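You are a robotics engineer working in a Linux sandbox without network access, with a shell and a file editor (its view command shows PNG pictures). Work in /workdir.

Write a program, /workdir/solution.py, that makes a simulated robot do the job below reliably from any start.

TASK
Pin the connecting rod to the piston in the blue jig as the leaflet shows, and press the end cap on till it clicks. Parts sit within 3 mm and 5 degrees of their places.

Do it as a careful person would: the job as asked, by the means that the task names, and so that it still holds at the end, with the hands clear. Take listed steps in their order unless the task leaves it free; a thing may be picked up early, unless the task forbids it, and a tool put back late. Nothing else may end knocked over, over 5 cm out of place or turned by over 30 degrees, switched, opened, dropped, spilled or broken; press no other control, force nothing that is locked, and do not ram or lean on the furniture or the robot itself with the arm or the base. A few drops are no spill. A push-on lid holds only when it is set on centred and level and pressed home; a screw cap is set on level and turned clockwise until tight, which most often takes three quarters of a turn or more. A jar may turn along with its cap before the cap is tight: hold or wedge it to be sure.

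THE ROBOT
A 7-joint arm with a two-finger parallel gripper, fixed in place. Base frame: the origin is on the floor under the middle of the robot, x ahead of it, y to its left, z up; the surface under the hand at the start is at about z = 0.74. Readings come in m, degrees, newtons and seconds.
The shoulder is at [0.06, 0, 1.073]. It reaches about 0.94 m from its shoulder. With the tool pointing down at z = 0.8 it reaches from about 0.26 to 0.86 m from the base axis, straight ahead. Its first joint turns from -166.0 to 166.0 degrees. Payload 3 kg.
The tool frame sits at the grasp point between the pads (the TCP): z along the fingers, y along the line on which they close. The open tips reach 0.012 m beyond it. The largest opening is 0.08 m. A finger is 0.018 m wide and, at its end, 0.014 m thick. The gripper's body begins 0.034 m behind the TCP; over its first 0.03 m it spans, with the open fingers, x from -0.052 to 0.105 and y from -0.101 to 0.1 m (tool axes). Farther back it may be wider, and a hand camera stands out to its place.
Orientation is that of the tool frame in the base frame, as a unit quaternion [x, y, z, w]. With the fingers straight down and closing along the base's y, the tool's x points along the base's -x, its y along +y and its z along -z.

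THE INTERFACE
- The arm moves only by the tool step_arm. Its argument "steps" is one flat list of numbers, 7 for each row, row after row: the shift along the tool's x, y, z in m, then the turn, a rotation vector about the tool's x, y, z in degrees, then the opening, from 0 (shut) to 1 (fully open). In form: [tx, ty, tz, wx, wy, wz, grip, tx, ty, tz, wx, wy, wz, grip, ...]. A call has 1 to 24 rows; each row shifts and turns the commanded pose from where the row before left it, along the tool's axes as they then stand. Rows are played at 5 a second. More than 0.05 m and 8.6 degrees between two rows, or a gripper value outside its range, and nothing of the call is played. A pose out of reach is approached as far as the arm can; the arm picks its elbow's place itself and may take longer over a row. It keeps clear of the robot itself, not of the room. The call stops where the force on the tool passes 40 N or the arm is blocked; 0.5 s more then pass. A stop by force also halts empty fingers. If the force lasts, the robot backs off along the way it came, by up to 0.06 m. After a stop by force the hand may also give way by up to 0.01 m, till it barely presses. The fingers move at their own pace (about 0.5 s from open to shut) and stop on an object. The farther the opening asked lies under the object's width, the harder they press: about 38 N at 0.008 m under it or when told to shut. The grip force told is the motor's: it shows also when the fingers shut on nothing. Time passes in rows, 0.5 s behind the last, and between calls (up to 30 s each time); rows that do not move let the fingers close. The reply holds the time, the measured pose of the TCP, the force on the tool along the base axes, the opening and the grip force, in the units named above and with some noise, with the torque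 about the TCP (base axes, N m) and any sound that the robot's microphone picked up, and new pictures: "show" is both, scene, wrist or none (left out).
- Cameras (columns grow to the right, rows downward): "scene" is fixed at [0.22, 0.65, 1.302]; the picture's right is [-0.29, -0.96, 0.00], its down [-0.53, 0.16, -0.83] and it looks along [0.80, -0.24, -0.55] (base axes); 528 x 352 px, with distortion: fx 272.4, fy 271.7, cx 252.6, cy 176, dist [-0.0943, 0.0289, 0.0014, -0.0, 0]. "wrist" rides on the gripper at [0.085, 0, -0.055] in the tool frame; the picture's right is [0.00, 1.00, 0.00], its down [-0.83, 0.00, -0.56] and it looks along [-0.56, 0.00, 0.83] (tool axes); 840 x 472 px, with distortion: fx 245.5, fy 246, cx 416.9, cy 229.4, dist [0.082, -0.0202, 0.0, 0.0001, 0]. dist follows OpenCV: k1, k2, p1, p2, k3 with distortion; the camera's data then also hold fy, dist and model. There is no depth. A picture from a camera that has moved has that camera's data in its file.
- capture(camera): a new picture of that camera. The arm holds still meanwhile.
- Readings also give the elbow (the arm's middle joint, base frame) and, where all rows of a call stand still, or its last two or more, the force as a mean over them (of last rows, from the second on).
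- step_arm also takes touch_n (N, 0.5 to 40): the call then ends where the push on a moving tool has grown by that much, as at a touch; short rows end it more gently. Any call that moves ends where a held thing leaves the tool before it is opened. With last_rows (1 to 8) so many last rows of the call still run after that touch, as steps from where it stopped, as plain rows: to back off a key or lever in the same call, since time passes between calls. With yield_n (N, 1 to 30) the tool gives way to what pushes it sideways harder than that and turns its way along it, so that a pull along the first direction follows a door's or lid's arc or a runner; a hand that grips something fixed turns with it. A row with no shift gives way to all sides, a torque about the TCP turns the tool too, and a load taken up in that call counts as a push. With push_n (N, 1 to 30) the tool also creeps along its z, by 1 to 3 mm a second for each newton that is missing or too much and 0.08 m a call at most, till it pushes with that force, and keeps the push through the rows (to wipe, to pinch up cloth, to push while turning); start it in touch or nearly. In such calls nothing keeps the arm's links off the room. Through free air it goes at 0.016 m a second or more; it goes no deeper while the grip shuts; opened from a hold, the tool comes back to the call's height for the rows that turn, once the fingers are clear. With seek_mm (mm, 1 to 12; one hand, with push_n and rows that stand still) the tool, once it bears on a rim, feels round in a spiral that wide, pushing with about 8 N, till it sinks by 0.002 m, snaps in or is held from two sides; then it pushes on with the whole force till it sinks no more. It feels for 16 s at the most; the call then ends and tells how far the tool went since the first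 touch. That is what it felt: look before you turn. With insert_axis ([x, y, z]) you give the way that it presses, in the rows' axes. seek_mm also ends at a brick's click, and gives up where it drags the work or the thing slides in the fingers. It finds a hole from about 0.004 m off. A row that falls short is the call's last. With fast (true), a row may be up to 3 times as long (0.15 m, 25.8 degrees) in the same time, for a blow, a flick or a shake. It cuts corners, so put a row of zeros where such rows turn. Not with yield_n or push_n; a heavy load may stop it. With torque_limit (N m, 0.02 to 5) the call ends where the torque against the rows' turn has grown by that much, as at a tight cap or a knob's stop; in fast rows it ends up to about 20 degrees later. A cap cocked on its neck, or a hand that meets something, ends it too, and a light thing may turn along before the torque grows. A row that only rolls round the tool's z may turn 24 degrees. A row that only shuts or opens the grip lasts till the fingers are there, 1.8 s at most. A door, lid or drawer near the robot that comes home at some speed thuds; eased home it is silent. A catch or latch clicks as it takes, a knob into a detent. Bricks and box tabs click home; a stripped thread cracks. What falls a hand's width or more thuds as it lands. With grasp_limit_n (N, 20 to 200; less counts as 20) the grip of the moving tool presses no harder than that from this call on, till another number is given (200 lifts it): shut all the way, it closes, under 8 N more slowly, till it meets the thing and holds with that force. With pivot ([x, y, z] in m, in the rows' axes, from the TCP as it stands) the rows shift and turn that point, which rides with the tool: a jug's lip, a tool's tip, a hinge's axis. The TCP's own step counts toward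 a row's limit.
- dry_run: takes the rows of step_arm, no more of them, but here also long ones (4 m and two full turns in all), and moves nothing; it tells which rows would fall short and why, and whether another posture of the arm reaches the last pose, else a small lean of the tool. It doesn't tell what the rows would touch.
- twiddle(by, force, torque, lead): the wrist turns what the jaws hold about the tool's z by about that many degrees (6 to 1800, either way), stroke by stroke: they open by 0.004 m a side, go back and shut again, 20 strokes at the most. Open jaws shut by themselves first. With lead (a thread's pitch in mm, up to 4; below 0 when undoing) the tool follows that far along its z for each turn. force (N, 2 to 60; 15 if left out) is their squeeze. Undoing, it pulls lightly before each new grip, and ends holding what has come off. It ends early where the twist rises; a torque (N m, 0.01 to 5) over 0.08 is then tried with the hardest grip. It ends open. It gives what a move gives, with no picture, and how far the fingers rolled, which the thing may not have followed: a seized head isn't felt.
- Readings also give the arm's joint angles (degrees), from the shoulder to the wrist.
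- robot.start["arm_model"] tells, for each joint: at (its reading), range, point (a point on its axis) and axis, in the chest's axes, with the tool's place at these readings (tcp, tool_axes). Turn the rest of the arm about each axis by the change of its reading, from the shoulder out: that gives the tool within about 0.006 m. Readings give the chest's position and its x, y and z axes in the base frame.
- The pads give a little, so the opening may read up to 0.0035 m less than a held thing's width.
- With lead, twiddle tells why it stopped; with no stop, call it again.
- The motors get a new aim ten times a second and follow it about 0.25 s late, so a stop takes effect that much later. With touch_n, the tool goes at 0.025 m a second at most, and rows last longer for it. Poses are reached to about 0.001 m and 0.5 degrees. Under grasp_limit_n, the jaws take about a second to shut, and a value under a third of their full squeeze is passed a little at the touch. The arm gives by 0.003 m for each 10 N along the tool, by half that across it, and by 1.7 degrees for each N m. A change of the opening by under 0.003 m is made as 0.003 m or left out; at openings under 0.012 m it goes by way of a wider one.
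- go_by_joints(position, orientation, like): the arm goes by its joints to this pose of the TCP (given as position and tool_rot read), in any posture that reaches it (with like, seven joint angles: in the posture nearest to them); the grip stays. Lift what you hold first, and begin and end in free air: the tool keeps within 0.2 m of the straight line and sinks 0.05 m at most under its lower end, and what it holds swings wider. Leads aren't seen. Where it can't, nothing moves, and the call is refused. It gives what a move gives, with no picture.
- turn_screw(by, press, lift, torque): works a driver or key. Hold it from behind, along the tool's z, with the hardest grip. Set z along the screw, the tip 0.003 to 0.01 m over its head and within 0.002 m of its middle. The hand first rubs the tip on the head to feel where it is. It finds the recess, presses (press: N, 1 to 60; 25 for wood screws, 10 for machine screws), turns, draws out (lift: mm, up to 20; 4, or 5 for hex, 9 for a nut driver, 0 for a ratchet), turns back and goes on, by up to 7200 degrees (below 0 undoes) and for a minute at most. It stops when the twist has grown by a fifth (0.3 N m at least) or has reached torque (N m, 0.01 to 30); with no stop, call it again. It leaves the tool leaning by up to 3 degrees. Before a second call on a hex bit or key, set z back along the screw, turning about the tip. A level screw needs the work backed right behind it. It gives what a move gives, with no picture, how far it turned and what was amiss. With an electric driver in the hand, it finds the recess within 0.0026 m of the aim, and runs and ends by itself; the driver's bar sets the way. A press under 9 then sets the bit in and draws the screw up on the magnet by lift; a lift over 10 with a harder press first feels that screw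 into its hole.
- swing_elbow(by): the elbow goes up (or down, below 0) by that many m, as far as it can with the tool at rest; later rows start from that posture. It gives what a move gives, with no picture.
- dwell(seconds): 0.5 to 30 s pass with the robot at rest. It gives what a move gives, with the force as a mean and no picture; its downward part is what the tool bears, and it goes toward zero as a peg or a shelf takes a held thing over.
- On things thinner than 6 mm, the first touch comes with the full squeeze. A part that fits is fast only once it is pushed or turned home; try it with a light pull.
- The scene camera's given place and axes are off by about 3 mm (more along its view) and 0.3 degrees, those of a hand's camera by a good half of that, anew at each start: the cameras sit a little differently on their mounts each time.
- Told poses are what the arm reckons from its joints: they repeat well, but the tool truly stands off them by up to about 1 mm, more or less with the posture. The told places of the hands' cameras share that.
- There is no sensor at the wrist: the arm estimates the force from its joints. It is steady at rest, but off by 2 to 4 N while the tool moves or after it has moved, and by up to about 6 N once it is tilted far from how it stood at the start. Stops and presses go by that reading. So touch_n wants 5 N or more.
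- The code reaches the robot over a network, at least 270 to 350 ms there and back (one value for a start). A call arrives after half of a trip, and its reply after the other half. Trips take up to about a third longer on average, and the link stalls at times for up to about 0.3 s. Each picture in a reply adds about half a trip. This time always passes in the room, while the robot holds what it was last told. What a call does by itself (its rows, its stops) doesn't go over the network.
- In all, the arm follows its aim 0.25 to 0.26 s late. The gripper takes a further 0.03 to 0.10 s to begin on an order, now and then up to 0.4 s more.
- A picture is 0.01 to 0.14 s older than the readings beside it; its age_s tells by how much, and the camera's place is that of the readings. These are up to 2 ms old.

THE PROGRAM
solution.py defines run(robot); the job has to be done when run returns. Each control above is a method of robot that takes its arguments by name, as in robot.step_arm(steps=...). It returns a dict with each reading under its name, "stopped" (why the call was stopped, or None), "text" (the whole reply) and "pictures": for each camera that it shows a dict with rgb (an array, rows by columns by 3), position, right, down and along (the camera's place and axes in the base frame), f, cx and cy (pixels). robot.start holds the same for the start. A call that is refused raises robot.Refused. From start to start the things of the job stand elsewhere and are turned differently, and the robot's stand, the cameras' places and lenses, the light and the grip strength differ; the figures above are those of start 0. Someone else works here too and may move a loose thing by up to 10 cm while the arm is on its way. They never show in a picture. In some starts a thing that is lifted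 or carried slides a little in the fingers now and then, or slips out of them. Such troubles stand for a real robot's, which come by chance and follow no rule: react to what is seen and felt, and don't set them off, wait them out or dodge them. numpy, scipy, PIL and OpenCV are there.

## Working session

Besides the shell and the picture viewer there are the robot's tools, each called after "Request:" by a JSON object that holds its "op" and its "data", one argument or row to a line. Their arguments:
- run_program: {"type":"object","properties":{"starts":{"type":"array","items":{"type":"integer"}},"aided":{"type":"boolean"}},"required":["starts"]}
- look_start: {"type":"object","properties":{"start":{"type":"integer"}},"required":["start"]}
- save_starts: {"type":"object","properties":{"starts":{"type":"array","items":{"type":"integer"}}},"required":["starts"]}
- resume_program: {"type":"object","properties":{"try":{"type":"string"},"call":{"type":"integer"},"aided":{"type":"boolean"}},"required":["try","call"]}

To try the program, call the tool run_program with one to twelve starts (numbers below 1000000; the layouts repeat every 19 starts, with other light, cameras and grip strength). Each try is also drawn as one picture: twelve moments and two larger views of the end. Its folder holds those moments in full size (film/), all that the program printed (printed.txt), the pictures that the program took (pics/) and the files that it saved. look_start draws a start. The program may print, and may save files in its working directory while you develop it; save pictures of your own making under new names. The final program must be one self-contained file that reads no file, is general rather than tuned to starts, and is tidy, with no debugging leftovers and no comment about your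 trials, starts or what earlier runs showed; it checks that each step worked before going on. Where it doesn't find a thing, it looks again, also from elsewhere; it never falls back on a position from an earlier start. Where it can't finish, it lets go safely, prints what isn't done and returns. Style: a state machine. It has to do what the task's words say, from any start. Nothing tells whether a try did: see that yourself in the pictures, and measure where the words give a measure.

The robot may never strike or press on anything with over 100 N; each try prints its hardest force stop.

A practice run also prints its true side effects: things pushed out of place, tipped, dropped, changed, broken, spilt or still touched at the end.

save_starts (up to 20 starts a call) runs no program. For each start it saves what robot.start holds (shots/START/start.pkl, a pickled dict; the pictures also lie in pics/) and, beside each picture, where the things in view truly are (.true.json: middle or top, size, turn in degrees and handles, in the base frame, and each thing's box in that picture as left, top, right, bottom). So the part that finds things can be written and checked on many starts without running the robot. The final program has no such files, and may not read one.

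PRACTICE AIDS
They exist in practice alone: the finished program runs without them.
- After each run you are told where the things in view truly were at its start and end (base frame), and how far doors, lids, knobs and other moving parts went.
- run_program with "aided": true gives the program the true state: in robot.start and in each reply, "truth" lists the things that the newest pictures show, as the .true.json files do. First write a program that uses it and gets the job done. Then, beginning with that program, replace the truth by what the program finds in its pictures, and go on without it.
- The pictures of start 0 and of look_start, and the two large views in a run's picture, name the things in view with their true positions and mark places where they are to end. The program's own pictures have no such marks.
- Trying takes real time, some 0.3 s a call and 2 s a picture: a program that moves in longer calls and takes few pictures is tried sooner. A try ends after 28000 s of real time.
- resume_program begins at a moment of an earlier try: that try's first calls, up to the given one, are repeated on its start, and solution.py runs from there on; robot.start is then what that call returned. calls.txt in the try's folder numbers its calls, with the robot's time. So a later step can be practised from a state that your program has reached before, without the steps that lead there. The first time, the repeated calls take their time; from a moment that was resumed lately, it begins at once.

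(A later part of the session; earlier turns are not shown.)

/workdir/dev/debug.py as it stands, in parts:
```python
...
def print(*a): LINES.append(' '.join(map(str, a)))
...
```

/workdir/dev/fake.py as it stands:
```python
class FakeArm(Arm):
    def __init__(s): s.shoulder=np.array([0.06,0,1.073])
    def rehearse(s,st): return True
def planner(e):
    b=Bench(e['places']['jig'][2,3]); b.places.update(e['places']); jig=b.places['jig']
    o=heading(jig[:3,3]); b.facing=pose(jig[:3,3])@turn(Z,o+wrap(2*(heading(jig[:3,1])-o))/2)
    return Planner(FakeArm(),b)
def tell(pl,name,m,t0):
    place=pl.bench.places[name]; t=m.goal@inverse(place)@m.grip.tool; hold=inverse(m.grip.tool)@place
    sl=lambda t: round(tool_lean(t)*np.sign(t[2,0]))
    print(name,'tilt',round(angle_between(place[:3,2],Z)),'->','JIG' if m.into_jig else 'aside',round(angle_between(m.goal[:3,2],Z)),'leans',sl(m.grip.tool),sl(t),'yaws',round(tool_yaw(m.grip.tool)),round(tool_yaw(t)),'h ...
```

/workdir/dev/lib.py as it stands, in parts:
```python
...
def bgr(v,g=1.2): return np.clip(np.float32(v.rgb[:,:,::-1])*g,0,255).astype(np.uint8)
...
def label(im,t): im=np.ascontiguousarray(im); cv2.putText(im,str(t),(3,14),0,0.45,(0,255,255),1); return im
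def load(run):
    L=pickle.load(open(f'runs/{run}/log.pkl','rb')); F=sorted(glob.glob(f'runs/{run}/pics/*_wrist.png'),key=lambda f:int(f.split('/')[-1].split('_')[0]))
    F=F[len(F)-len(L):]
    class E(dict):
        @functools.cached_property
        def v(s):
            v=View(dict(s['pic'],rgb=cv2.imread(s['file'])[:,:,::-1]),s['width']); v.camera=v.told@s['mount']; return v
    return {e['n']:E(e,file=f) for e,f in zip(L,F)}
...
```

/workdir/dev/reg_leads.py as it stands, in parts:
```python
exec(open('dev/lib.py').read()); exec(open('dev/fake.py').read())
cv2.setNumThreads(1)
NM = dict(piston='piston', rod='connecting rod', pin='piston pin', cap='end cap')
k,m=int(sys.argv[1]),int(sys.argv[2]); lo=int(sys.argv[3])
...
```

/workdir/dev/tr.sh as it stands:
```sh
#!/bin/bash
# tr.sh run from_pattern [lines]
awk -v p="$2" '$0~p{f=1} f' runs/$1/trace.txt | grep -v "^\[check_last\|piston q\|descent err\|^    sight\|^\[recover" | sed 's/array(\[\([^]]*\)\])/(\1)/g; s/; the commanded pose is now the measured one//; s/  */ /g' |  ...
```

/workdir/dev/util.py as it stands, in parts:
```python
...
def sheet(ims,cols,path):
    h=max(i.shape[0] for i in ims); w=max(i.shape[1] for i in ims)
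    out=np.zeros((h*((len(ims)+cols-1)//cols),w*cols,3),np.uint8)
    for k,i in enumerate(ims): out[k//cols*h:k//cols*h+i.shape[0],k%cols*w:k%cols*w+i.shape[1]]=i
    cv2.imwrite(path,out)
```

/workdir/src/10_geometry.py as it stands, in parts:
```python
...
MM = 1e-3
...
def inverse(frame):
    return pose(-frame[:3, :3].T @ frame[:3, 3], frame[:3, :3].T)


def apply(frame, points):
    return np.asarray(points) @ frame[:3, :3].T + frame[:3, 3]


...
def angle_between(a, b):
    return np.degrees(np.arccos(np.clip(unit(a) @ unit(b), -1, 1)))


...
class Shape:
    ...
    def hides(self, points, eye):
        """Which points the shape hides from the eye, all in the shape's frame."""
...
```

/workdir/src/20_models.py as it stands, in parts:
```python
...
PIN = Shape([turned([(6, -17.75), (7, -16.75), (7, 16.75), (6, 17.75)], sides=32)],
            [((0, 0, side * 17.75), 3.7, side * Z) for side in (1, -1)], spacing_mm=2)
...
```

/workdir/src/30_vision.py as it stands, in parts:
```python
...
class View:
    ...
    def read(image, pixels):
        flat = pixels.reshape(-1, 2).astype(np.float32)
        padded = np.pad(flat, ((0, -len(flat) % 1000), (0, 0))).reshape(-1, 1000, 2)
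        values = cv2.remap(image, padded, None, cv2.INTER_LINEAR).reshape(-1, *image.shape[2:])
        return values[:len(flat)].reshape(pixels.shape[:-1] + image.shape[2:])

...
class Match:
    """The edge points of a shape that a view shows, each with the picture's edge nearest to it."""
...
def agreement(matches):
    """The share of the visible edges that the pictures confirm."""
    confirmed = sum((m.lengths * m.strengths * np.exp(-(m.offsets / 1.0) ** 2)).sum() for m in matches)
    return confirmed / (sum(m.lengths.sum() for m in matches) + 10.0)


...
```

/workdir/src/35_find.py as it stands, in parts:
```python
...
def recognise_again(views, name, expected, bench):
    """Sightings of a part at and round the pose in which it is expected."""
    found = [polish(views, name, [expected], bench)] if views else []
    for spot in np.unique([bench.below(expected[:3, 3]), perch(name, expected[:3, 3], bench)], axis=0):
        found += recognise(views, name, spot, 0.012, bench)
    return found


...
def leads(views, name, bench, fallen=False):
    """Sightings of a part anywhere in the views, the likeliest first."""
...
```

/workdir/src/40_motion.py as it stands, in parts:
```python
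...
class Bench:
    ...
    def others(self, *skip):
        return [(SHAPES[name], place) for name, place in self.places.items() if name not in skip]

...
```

View /workdir/pics/a.png

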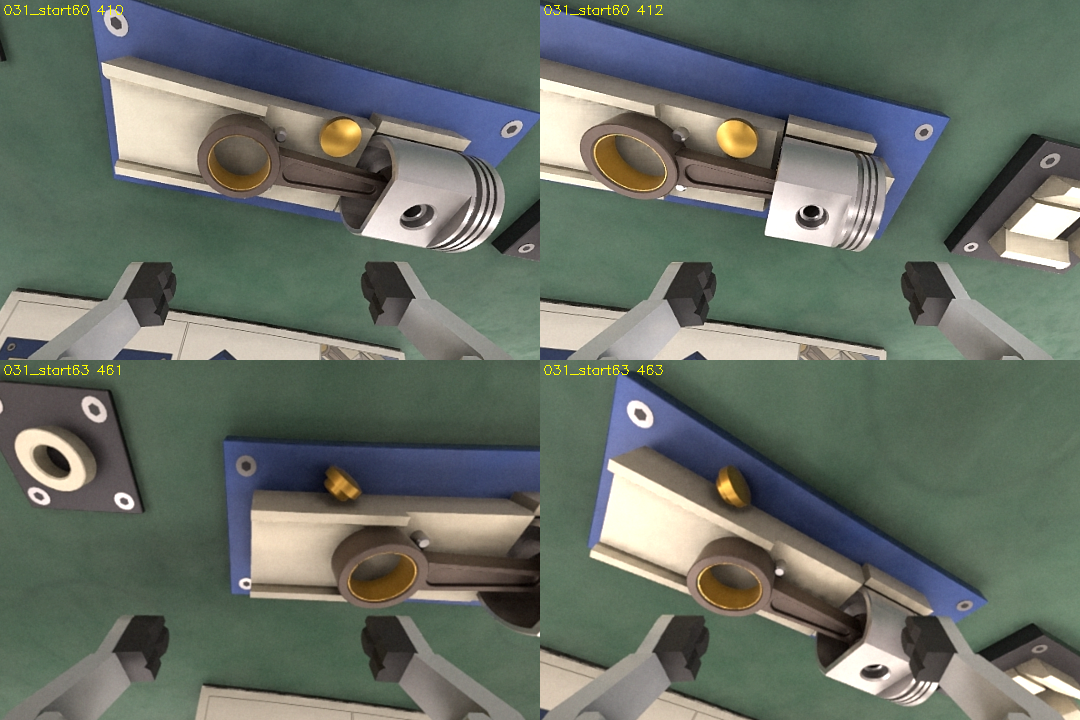

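```bash
cd /workdir && dev/tr.sh 031_start64 'DROPPED pin 6' 130 | grep -v "^\[locate" | cut -c1-170; cat runs/031_start64/printed.txt | tail -20
```

```text
DROPPED pin 6 of 10 at [ 14.75 -25.64 106.74]
insert_pin: dropped on purpose
[check_rod:pin] #221 t=434.0
 off seat [-0.23 0.12 -0.1 0.77 -0.36 -0.01] -> locate
 recognise_again [(0.32, 0.32, 0. ), (0.33, 0.19, 0. ), (0.22, 0.22, 0. )]
 leads [(809., 226., 761.), (850., 227., 747.), (874., 16., 747.)]
 pin [809.01 226.48 760.85] tilt 8.1 yaw 3 err [-42.99 -0.52 13.85] 90
 recognise_again [(0.4 , 0.37, 0. ), (0.46, 0.38, 0.17)]
 leads [(854., 228., 747.)]
 cpu 9.9
 pin [854.06 228.33 746.88] tilt 90.0 yaw 71 err [ 2.06 1.33 -0.12] 90
 recognise_again [(0.47, 0.8 , 0.49), (0.47, 0.8 , 0.49), (0.49, 0.82, 0.52)]
 leads [(854., 228., 747.), (831., 221., 758.)]
 cpu 10.2
[survey:pin] #237 t=470.8
[find_parts:pin] #257 t=515.5
 leads [(455., 157., 744.)]
 leads [(855., 229., 748.), (876., 14., 747.), (631., 436., 786.), (624., 222., 810.)]
 cpu 45.5
 pin [854.99 228.81 747.75] tilt 90.2 yaw -67 err [2.99 1.81 0.75] 90
 cap [455.37 156.78 744.98] tilt 0.1 yaw 0 err [ 1.37 0.78 -0.02] 0
 recognise_again [(0.44, 0.77, 0.47), (0.46, 0.79, 0.48), (0.45, 0.79, 0.48)]
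 leads [(854., 228., 748.), (831., 223., 757.), (843., 233., 758.)]
 cpu 10.4
 pin [875.98 14.13 746.86] tilt 90.0 yaw 92 err [ 23.98 -212.87 -0.14] 90
 recognise_again [(0.3 , 0.53, 0.3 ), (0.3 , 0.52, 0.3 ), (0.38, 0.49, 0. )]
 leads [(832., 200., 758.), (880., 4., 761.), (847., 17., 758.), (850., 215., 756.), (862., 214., 747.)]
 cpu 6.0
 pin [631.47 435.8 785.68] tilt 90.1 yaw 171 err [-220.53 208.8 38.68] 90
 recognise_again [(0.27, 0.37, 0.27), (0.39, 0.25, 0. ), (0.38, 0.22, 0. ), (0.27, 0.38, 0.27), (0.3 , 0.44, 0.3 )]
 leads [(812., 260., 758.), (847., 239., 758.), (867., 416., 761.), (844., 405., 762.)]
 cpu 7.9
 pin [623.67 222.18 810.46] tilt 89.5 yaw 97 err [-228.33 -4.82 63.46] 90
 recognise_again [(0.19, 0.19, 0.19), (0.58, 0.53, 0. ), (0.48, 0.45, 0. ), (0.25, 0.3 , 0.25), (0.21, 0.27, 0.21)]
 leads [(852., 228., 747.), (814., 229., 758.)]
 cpu 9.3
 pin [831.91 200.34 758.04] tilt 0.0 yaw 2 err [-20.09 -26.66 11.04] 90
 recognise_again [(0.43, 0.36, 0.27), (0.46, 0.49, 0.46)]
 leads [(879., 418., 756.), (854., 229., 747.), (831., 229., 758.)]
 pin [879.12 418.36 756.07] tilt 29.1 yaw 18 err [ 27.12 191.36 9.07] 90
 recognise_again []
[survey:pin] #277 t=606.4
[find_parts:pin] #297 t=646.8
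 leads [(455., 157., 744.)]
 leads [(854., 228., 747.), (880., 4., 759.), (831., 225., 757.), (875., 14., 747.), (674., 387., 759.), (635., 182., 790.)]
 cpu 32.1
 pin [853.94 228.28 747.15] tilt 90.2 yaw -63 err [1.94 1.28 0.15] 90
 cap [455.34 156.92 745. ] tilt 0.1 yaw 0 err [1.34 0.92 0. ] 0
 recognise_again [(0.44, 0.76, 0.46), (0.44, 0.77, 0.47), (0.45, 0.79, 0.48)]
 leads [(854., 228., 747.), (831., 223., 758.)]
 cpu 10.0
 pin [879.73 4.4 759.07] tilt 32.0 yaw -23 err [ 27.73 -222.6 12.07] 90
 recognise_again [(0.37, 0.56, 0.37), (0.28, 0.54, 0.28), (0.3 , 0.44, 0. )]
 leads [(848., 15., 758.), (848., 210., 759.), (851., 235., 747.), (876., 14., 747.), (852., 248., 758.)]
 cpu 9.1
 pin [830.7 225.22 757.45] tilt 0.2 yaw -1 err [-21.3 -1.78 10.45] 90
 recognise_again [(0.41, 0.4 , 0.35), (0.44, 0.47, 0.44)]
 leads [(883., -1., 756.), (854., 228., 747.), (835., 223., 758.)]
 cpu 6.5
 pin [883.27 -1.49 755.72] tilt 31.3 yaw -1 err [ 31.27 -228.49 8.72] 90
 recognise_again [(0.26, 0.48, 0.26), (0.26, 0.52, 0.26), (0.46, 0.41, 0. )]
 leads [(834., 199., 759.), (848., 15., 759.), (876., 12., 747.)]
 pin [833.62 198.94 759.49] tilt 0.4 yaw 2 err [-18.38 -28.06 12.49] 90
 recognise_again [(0.45, 0.33, 0.17), (0.45, 0.46, 0.45)]
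 leads [(855., 229., 747.), (829., 227., 758.), (854., 43., 759.)]
 pin [854.74 229.07 747.48] tilt 90.0 yaw -50 err [2.74 2.07 0.48] 90
 recognise_again [(0.45, 0.78, 0.48), (0.46, 0.78, 0.48), (0.46, 0.79, 0.48)]
 leads [(854., 228., 747.), (831., 221., 764.)]
 cpu 10.7
[survey:pin] #321 t=748.0
[find_parts:pin] #341 t=790.3
 leads [(456., 157., 744.)]
 leads [(854., 228., 747.), (837., 355., 758.), (666., 411., 757.), (635., 189., 792.)]
 cpu 38.1
 pin [854.01 228.22 747.04] tilt 90.0 yaw 93 err [2.01 1.22 0.04] 90
 cap [455.64 156.85 745.15] tilt 0.0 yaw 3 err [1.64 0.85 0.15] 0
 recognise_again [(0.48, 0.82, 0.51), (0.48, 0.82, 0.51), (0.49, 0.82, 0.52)]
 pin [853.4 227.93 747.69] tilt 89.7 yaw 14 err [1.4 0.93 0.69] 90
[choose_grip:pin] #345 t=826.1
 cpu 7.0
[nudge:pin] #345 t=826.1
 #350 t=847.2 {'touch_n': 10} [0.8535, 0.2219, 0.7622] [-2.6, 0.9, 1.4] 0.0 
[check_rod:pin] #352 t=851.5
 off seat [-0.18 0.29 0.1 0.78 -0.13 -0.08] -> locate
 recognise_again [(0.47, 0.8 , 0.49), (0.46, 0.8 , 0.49), (0.46, 0.8 , 0.49)]
 pin [852.41 254.6 747.77] tilt 89.8 yaw 17 err [0.41 0.6 0.77] 90
[choose_grip:pin] #360 t=860.8
 cpu 6.6
[nudge:pin] #360 t=860.8
 #365 t=881.8 {'touch_n': 10} [0.8519, 0.2478, 0.7612] [-2.2, 0.6, 2.3] 0.0 
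[check_rod:pin] #367 t=886.0
 off seat [-0.13 0.13 0.15 0.6 -0.39 0.05] -> locate
 pin [852.41 281.6 747.77] tilt 89.8 yaw 17 err [1.41 1.6 0.77] 90
[finish:pin] #371 t=890.3
Not done: the pin dropped through both, the end cap pressed home.
survey recover lay_piston lay_rod recover lay_rod slide_rod insert_pin recover recover insert_pin recover survey survey survey nudge nudge
peak MB 374 cpu 362
lift: SLIP
lay_rod: SLIP
DROPPED pin 5 of 11 at [-37.83 -45.11  94.05]
insert_pin: dropped on purpose
lift: SLIP
DROPPED pin 6 of 10 at [ 14.75 -25.64 106.74]
insert_pin: dropped on purpose
Not done: the pin dropped through both, the end cap pressed home.
```

```bash
cd /workdir && dev/tr.sh 031_start62 'DROPPED pin 8' 90 | grep -v "^\[locate" | cut -c1-170; sed -n 275,286p src/35_find.py
```

```text
DROPPED pin 8 of 10 at [ 47.71 -0.86 109.67]
insert_pin: dropped on purpose
[check_rod:pin] #165 t=355.6
 off seat [ 0.34 0.23 0.89 0.71 -0.96 0.22] -> locate
 recognise_again [( 0. , -0.11, 0. ), ( 0. , -0.12, 0. ), (0.41, 0.31, 0. ), (0.34, 0.49, 0.34), (0.24, 0.37, 0.23)]
 leads [(788., 421., 757.), (640., 203., 755.)]
 cpu 7.9
 pin [787.93 421.26 757.09] tilt 26.7 yaw 38 err [195.93 241.26 -50.91] 90
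 recognise_again [(0.51, 0.63, 0. ), (0.39, 0.48, 0. ), (0.71, 0.74, 0. )]
 leads []
[survey:pin] #177 t=380.7
[find_parts:pin] #197 t=419.8
 leads [(416., -80., 744.)]
 leads [(593., 181., 808.), (576., 377., 784.)]
 cpu 33.6
 pin [592.73 181.05 807.99] tilt 90.0 yaw 161 err [ 0.73 1.05 -0.01] 90
 cap [415.83 -79.76 744.56] tilt 0.0 yaw 0 err [ 0.83 0.24 -0.44] 0
 recognise_again [(0.48, 0.65, 0.48), ( 0. , -0.15, 0. ), (0.65, 0.54, 0. ), (0.48, 0.65, 0.48), (0.26, 0.42, 0.26)]
 leads []
 cpu 11.5
 pin [576.33 377.36 783.57] tilt 90.0 yaw 8 err [-15.67 197.36 -24.43] 90
 recognise_again [(0.2, 0.2, 0.2), (0.33, 0.19, 0. ), (0.42, 0.27, 0. ), (0.26, 0.24, 0. ), (0.21, 0.28, 0.21)]
 leads []
[survey:pin] #205 t=471.5
[find_parts:pin] #225 t=514.9
 leads [(416., -80., 744.)]
 leads [(593., 181., 808.)]
 cpu 35.3
 pin [592.65 180.87 808.22] tilt 89.9 yaw -1 err [0.65 0.87 0.22] 90
 cap [415.66 -79.6 744.84] tilt 0.1 yaw -179 err [ 0.66 0.4 -0.16] 0
 recognise_again [(0.47, 0.64, 0.47), ( 0. , -0.15, 0. ), (0.67, 0.58, 0. ), (0.47, 0.64, 0.47), (0.25, 0.41, 0.25)]
 leads [(627., 174., 766.)]
 cpu 11.1
 pin [626.61 173.86 766.21] tilt 57.0 yaw -161 err [ 34.61 -6.14 -41.79] 90
 recognise_again [(0.21, 0.24, 0.21), (0.31, 0.25, 0. ), (0.81, 0.74, 0. ), (0.85, 0.85, 0.85), (0.31, 0.21, 0. )]
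 pin [610.92 183.5 759.07] tilt 90.0 yaw -88 err [ 18.92 3.5 -48.93] 90
[choose_grip:pin] #233 t=566.2
choose_grip: there is no room to grip the pin
 cpu 63.9
[check_rod:pin] #236 t=601.6
 off seat [-0.25 0.12 -0.29 0.69 -0.17 -0.28] -> locate
 recognise_again [( 0. , -0.09, 0. ), (0.55, 0.44, 0. ), (0.71, 0.59, 0. ), (0.28, 0.21, 0. ), (0.13, 0.26, 0.13)]
 leads [(641., 173., 758.)]
 cpu 8.2
 pin [640.93 173.4 758.43] tilt 14.4 yaw -9 err [ 48.93 -6.6 -49.57] 90
 recognise_again [(0.2 , 0.14, 0.01), (0.2 , 0.08, 0. ), (0.26, 0.17, 0. ), (0.2 , 0.16, 0.06), (0.17, 0.14, 0.16)]
 leads [(746., 353., 764.)]
 pin [746.3 353.25 763.73] tilt 0.1 yaw 0 err [154.3 173.25 -44.27] 90
 recognise_again [(0.26, 0.21, 0.01), (0.31, 0.24, 0.15)]
 leads [(777., 395., 764.)]
 cpu 7.2
 pin [777.19 394.63 763.82] tilt 35.6 yaw 140 err [185.19 214.63 -44.18] 90
 recognise_again [(0.26, 0.37, 0.26), (0.34, 0.42, 0. ), (0.27, 0.49, 0.27)]
 leads [(962., 684., 758.)]
 pin [961.71 683.94 757.98] tilt 0.0 yaw 1 err [369.71 503.94 -50.02] 90
 recognise_again []
[survey:pin] #256 t=650.8
[find_parts:pin] #276 t=688.2
 leads [(416., -80., 744.)]
 leads [(593., 181., 808.), (769., 378., 757.), (585., 135., 791.)]
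 cpu 35.6
 pin [592.59 181.13 808.31] tilt 90.1 yaw -152 err [0.59 1.13 0.31] 90
 cap [415.83 -79.77 744.76] tilt 0.1 yaw -2 err [ 0.83 0.23 -0.24] 0
 recognise_again [(0.47, 0.64, 0.47), ( 0. , -0.15, 0. ), (0.59, 0.5 , 0. ), (0.47, 0.63, 0.47), (0.28, 0.44, 0.28)]
 pin [592.59 180.91 808.35] tilt 90.0 yaw -126 err [0.59 0.91 0.35] 90
[choose_grip:pin] #280 t=724.0
 move aside open 36 w 14 pick yaw/lean -169 32 goal [391.84 181.49 773.64] 117 58
[pick:pin] #282 t=724.0
[lift:pin] #290 t=751.8
 held #292 q 0.82 at [-8.48 0.21 16.9 ] change [0.21 0.21 0.12 0.07 1.44 0.11] w 12.6
[set_aside:pin] #292 t=753.7
 route [[23.0, 52.0, 113.0, -169], [-194.0, 49.0, 59.0, 117]]
 held #294 q 0.53 at [-11.32 0.22 7.95] SLID [ -2.63 0.22 -8.83 0.01 -36.72 0.06] w 12.6
 route [[-194.0, 49.0, 59.0, 117], [-194.0, 49.0, 54.0, 117]]
 #296 t=766.0 {'touch_n': 6} STOP stopped in row 12: touch [0.3919, 0.1811, 0.7747] [-0.5, -2.9, -0.5] 0.0126 
        if tint(spot) > 0.15:
            ranked += [(*guess, near) for guess in guesses(near, name, spot, span, attitudes)[:max(2, 24 // count)]]
    clear = (item for item in sorted(ranked, key=lambda item: -item[0])
             if bench.room(SHAPES[name], item[1], (name, 'piston'), berth=0) > -10 * MM)
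    return [polish(near, name, [frame], bench) for _, frame, near in itertools.islice(clear, 12)]


def leads(views, name, bench, fallen=False):
    """Sightings of a part anywhere in the views, the likeliest first."""
    sightings = recognise_perched(views, name, bench) if fallen else []
    for spot in spots(views, name, bench, (bench.facing, 0.4, 0.55)):
        sightings += recognise(views, name, spot, SPAN[name], bench)
```

```bash
cd /workdir && cat > dev/x.py <<'E'
exec(open('dev/lib.py').read())
ims=[]
for run,ns in (('031_start64',(343,345)),('031_start62',(199,201)),('031_start62',(231,233))):
    L=load(run)
    for n in ns:
        ims.append(label(bgr(L[n].v)[20:340,150:690],f'{run} {n}'))
sheet(ims,2,'pics/a.png')
E
python dev/x.py
```

```text
(no output)
```

View /workdir/pics/a.png

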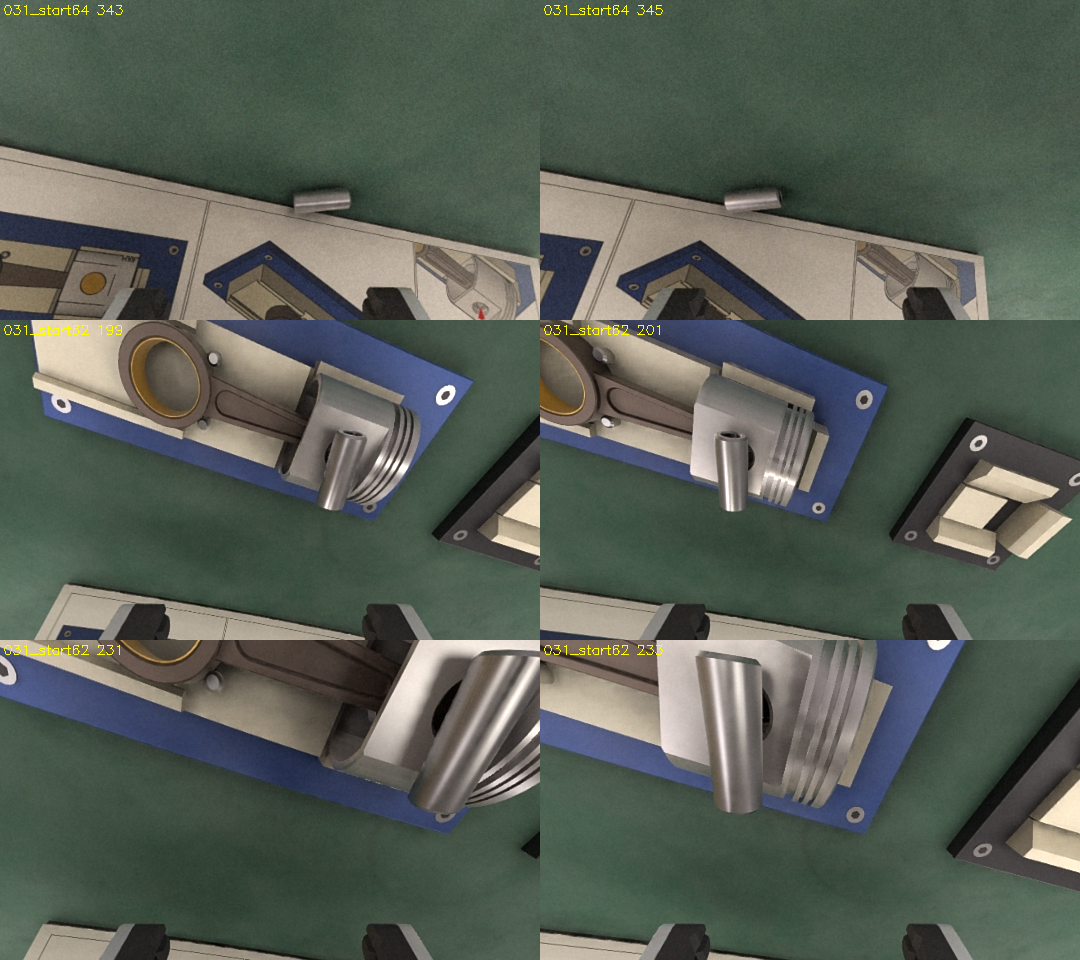

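```bash
cd /workdir && cat dev/reg_leads.py; cat > dev/pinstat.py <<'E'
exec(open('dev/lib.py').read()); exec(open('dev/fake.py').read())
import os
k,m=int(sys.argv[1]),int(sys.argv[2])
cases=[]
for r in sorted(glob.glob('runs/0[23]*/log.pkl')):
    run=r.split('/')[1]
    if int(run[:3])<20: continue
    try: L=load(run)
    except Exception as e: continue
    ns=[n for n in L if L[n]['state']=='locate:pin']
    for a,b in zip(ns,ns[1:]):
        if b-a==2 and (a-2 not in ns or (ns.index(a)%2==0)) and 'piston pin' in L[b]['truth'] and L[b]['truth']['piston pin']['tilt']>20 and 'pin' in L[b]['places']:
            cases.append((run,a,b))
print(len(cases))
out=[]
for run,a,b in cases[k::m]:
    L=load(run); e=L[b]; bench=planner(e).bench; views=[L[a].v,e.v]; T=np.array(e['truth']['piston pin']['centre'])
    S=recognise_again(views,'pin',e['places']['pin'],bench)+leads(views,'pin',bench)
    for s in S:
        if s.merit<0.2: continue
        plain=agreement([Match(v,PIN,s.place,2.0,bench.others('pin')) for v in views])
        pr=apply(s.place,PIN.probes); vis=[]
        for v in views:
            hid=np.zeros(len(pr),bool)
            for o,p in bench.others('pin'): hid|=o.hides(apply(inverse(p),pr),apply(inverse(p),v.eye))
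            vis.append(1-hid.mean())
        out.append((run,b,np.linalg.norm(s.place[:3,3]-T)/MM,angle_between(s.place[:3,2],Z),s.quality,plain,s.score,s.merit,max(vis),s.place[:3,3]))
pickle.dump(out,open(f'/tmp/pinstat{k}.pkl','wb'))
E
(OMP_NUM_THREADS=1 timeout 560 python dev/pinstat.py 0 2 & OMP_NUM_THREADS=1 timeout 560 python dev/pinstat.py 1 2; wait)
```

```text
exec(open('dev/lib.py').read()); exec(open('dev/fake.py').read())
cv2.setNumThreads(1)
NM = dict(piston='piston', rod='connecting rod', pin='piston pin', cap='end cap')
k,m=int(sys.argv[1]),int(sys.argv[2]); lo=int(sys.argv[3])
runs=[t[5:-8] for t in sorted(glob.glob('runs/0*/log.pkl')) if int(t[5:8])>=lo and t[5:8] not in ('021','022','023')][k::m]
for run in runs:
    L=load(run); ns=[]
    for n in L:
        if L[n]['state'].startswith('survey'): ns.append(n)
        elif ns: e=L[n]; break
    views=[L[n].v for n in ns]
    for v in views: v.camera=v.told@e['mount']
    b=planner(e).bench; T=L[ns[-1]]['truth']; out=[]; t0=time.time()
    for p in NM: b.places.pop(p,None)
    for p in ('piston','rod','cap','pin'):
        ls=leads(views,p,b)
        if ls: b.places[p]=ls[0].place
        errs=[(int(np.linalg.norm(apply(l.place,SHAPES[p].middle)-T[NM[p]]['centre'])/MM) if NM[p] in T else -1,float(round(l.merit,2))) for l in ls]
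        out.append(f"{p}:{'!!' if not errs or errs[0][0]>6 else ''}"+' '.join(f'{a}/{b}' for a,b in errs))
    print(run,' | '.join(out),round(time.time()-t0),flush=True)
71
71
```

```bash
cd /workdir && python - <<'E'
import pickle,numpy as np
np.set_printoptions(suppress=True,precision=2,linewidth=200)
o=sum([pickle.load(open(f'/tmp/pinstat{k}.pkl','rb')) for k in (0,1)],[])
best={}
for r in o:
    if r[2]<5:
        if (r[0],r[1]) not in best or r[7]>best[r[0],r[1]][7]: best[r[0],r[1]]=r
print('TRUE: err tilt q plain score merit vis')
for r in sorted(best.values(),key=lambda r:r[7])[:22]: print(r[0],r[1],np.array(r[2:9]),r[9].round(3))
print('FALSE')
F={(r[0],r[1],tuple(r[9].round(2))):r for r in o if r[2]>=5}
for r in sorted(F.values(),key=lambda r:-r[5])[:30]: print(r[0],r[1],np.array(r[2:9]),r[9].round(3))
E
```

```text
TRUE: err tilt q plain score merit vis
031_start62 173 [ 2.52 90.07  0.34  0.57  0.49  0.34  1.  ] [0.59 0.18 0.81]
031_start64 229 [ 2.42 90.02  0.36  0.6   0.42  0.36  1.  ] [0.85 0.23 0.75]
031_start64 305 [ 4.74 90.44  0.38  0.44  0.71  0.42  1.  ] [0.85 0.23 0.75]
031_start62 229 [ 1.22 90.03  0.47  0.75  0.64  0.47  1.  ] [0.59 0.18 0.81]
031_start62 280 [ 1.14 90.04  0.47  0.75  0.64  0.47  1.  ] [0.59 0.18 0.81]
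031_start64 301 [ 2.13 88.85  0.45  0.62  0.79  0.48  1.  ] [0.85 0.23 0.75]
031_start64 321 [ 1.98 89.57  0.46  0.63  0.79  0.48  1.  ] [0.85 0.23 0.75]
031_start61 184 [ 0.55 90.03  0.48  0.21  0.77  0.48  0.74] [0.65 0.09 0.75]
031_start64 261 [ 2.31 88.26  0.45  0.57  0.79  0.48  1.  ] [0.85 0.23 0.75]
031_start62 201 [ 1.03 89.9   0.48  0.78  0.65  0.48  1.  ] [0.59 0.18 0.81]
031_start64 277 [ 2.41 90.01  0.45  0.64  0.79  0.49  1.  ] [0.85 0.23 0.75]
031_start64 273 [ 1.32 90.04  0.49  0.66  0.65  0.49  1.  ] [0.85 0.23 0.75]
031_start64 360 [ 1.05 89.77  0.47  0.68  0.8   0.49  1.  ] [0.85 0.26 0.75]
031_start64 317 [ 3.31 90.03  0.45  0.51  0.81  0.5   1.  ] [0.85 0.23 0.75]
031_start64 237 [ 2.04 89.29  0.49  0.68  0.82  0.52  1.  ] [0.85 0.23 0.75]
031_start64 345 [ 1.94 90.02  0.49  0.67  0.83  0.52  1.  ] [0.85 0.23 0.75]
031_start64 233 [ 2.21 90.    0.48  0.63  0.83  0.52  1.  ] [0.85 0.23 0.75]
031_start64 309 [ 1.97 90.15  0.49  0.69  0.86  0.55  1.  ] [0.85 0.23 0.75]
026_start31 273 [ 1.25 89.76  0.39  0.4   0.9   0.56  1.  ] [0.4  0.21 0.75]
026_start31 301 [0.38 0.2  0.61 0.61 0.89 0.61 1.  ] [0.39 0.21 0.76]
031_start60 124 [ 1.35 89.92  0.53  0.5   0.95  0.63  1.  ] [0.42 0.32 0.75]
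026_start31 245 [ 1.1  89.73  0.46  0.54  0.96  0.63  1.  ] [0.51 0.13 0.75]
FALSE
031_start62 233 [52.58 90.    0.85  0.8   0.85  0.85  0.11] [0.61 0.18 0.76]
031_start64 277 [192.57  29.55   0.55   0.6    0.71   0.55   0.45] [0.88 0.42 0.76]
020_start17 109 [308.38  13.69   0.59   0.59   0.94   0.63   1.  ] [ 0.76 -0.02  0.76]
031_start61 188 [228.74  28.93   0.48   0.56   0.83   0.5    1.  ] [0.84 0.23 0.76]
031_start60 254 [466.52  35.61   0.55   0.53   0.92   0.46   0.97] [ 0.83 -0.07  0.76]
020_start5 167 [136.61  39.67   0.45   0.52   0.63   0.45   1.  ] [ 0.53 -0.04  0.77]
031_start64 301 [188.65  31.21   0.49   0.51   0.61   0.49   0.5 ] [0.88 0.41 0.76]
031_start62 173 [315.7   27.13   0.48   0.49   0.63   0.48   0.68] [0.79 0.42 0.76]
031_start62 173 [73.41 69.76  0.45  0.49  0.59  0.45  0.26] [0.64 0.2  0.76]
031_start64 345 [28.07  0.11  0.49  0.49  0.51  0.49  1.  ] [0.83 0.22 0.77]
031_start64 313 [227.01  27.93   0.48   0.48   0.6    0.48   0.73] [0.88 0.   0.76]
031_start64 269 [305.57  73.36   0.3    0.48   0.44   0.3    1.  ] [0.63 0.43 0.8 ]
031_start64 229 [45.46  8.06  0.48  0.48  0.49  0.48  1.  ] [0.81 0.23 0.76]
031_start64 261 [23.36  8.11  0.47  0.47  0.5   0.47  1.  ] [0.83 0.22 0.76]
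031_start64 265 [18.62 62.06  0.32  0.47  0.6   0.32  1.  ] [0.85 0.21 0.76]
031_start64 237 [25.14  0.25  0.47  0.47  0.51  0.47  1.  ] [0.83 0.22 0.76]
031_start64 321 [22.44  0.19  0.46  0.46  0.49  0.46  1.  ] [0.83 0.22 0.76]
031_start64 269 [52.78  8.01  0.47  0.46  0.51  0.47  1.  ] [0.81 0.26 0.76]
031_start64 277 [21.22  7.99  0.46  0.46  0.49  0.46  1.  ] [0.84 0.21 0.76]
031_start64 360 [27.22  0.35  0.46  0.46  0.49  0.46  1.  ] [0.83 0.25 0.76]
031_start62 229 [54.57 56.98  0.35  0.46  0.41  0.35  0.78] [0.63 0.17 0.77]
031_start64 317 [24.2   0.14  0.45  0.45  0.46  0.45  1.  ] [0.84 0.21 0.76]
031_start64 269 [19.    0.11  0.45  0.45  0.61  0.45  1.  ] [0.85 0.24 0.76]
031_start62 229 [62.07 91.19  0.38  0.44  0.47  0.38  0.45] [0.62 0.2  0.76]
031_start64 265 [16.77 89.96  0.27  0.44  0.39  0.27  1.  ] [0.86 0.21 0.75]
031_start64 309 [21.39  0.08  0.44  0.44  0.47  0.44  1.  ] [0.83 0.22 0.76]
031_start64 265 [214.25  89.88   0.3    0.43   0.52   0.3    0.98] [0.88 0.01 0.75]
031_start62 280 [ 6.55 67.78  0.28  0.43  0.44  0.28  1.  ] [0.59 0.18 0.81]
031_start67 217 [171.64  89.85   0.34   0.43   0.55   0.34   0.85] [0.22 0.64 0.81]
031_start64 277 [32.21  8.2   0.43  0.43  0.36  0.27  1.  ] [0.83 0.2  0.76]
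```

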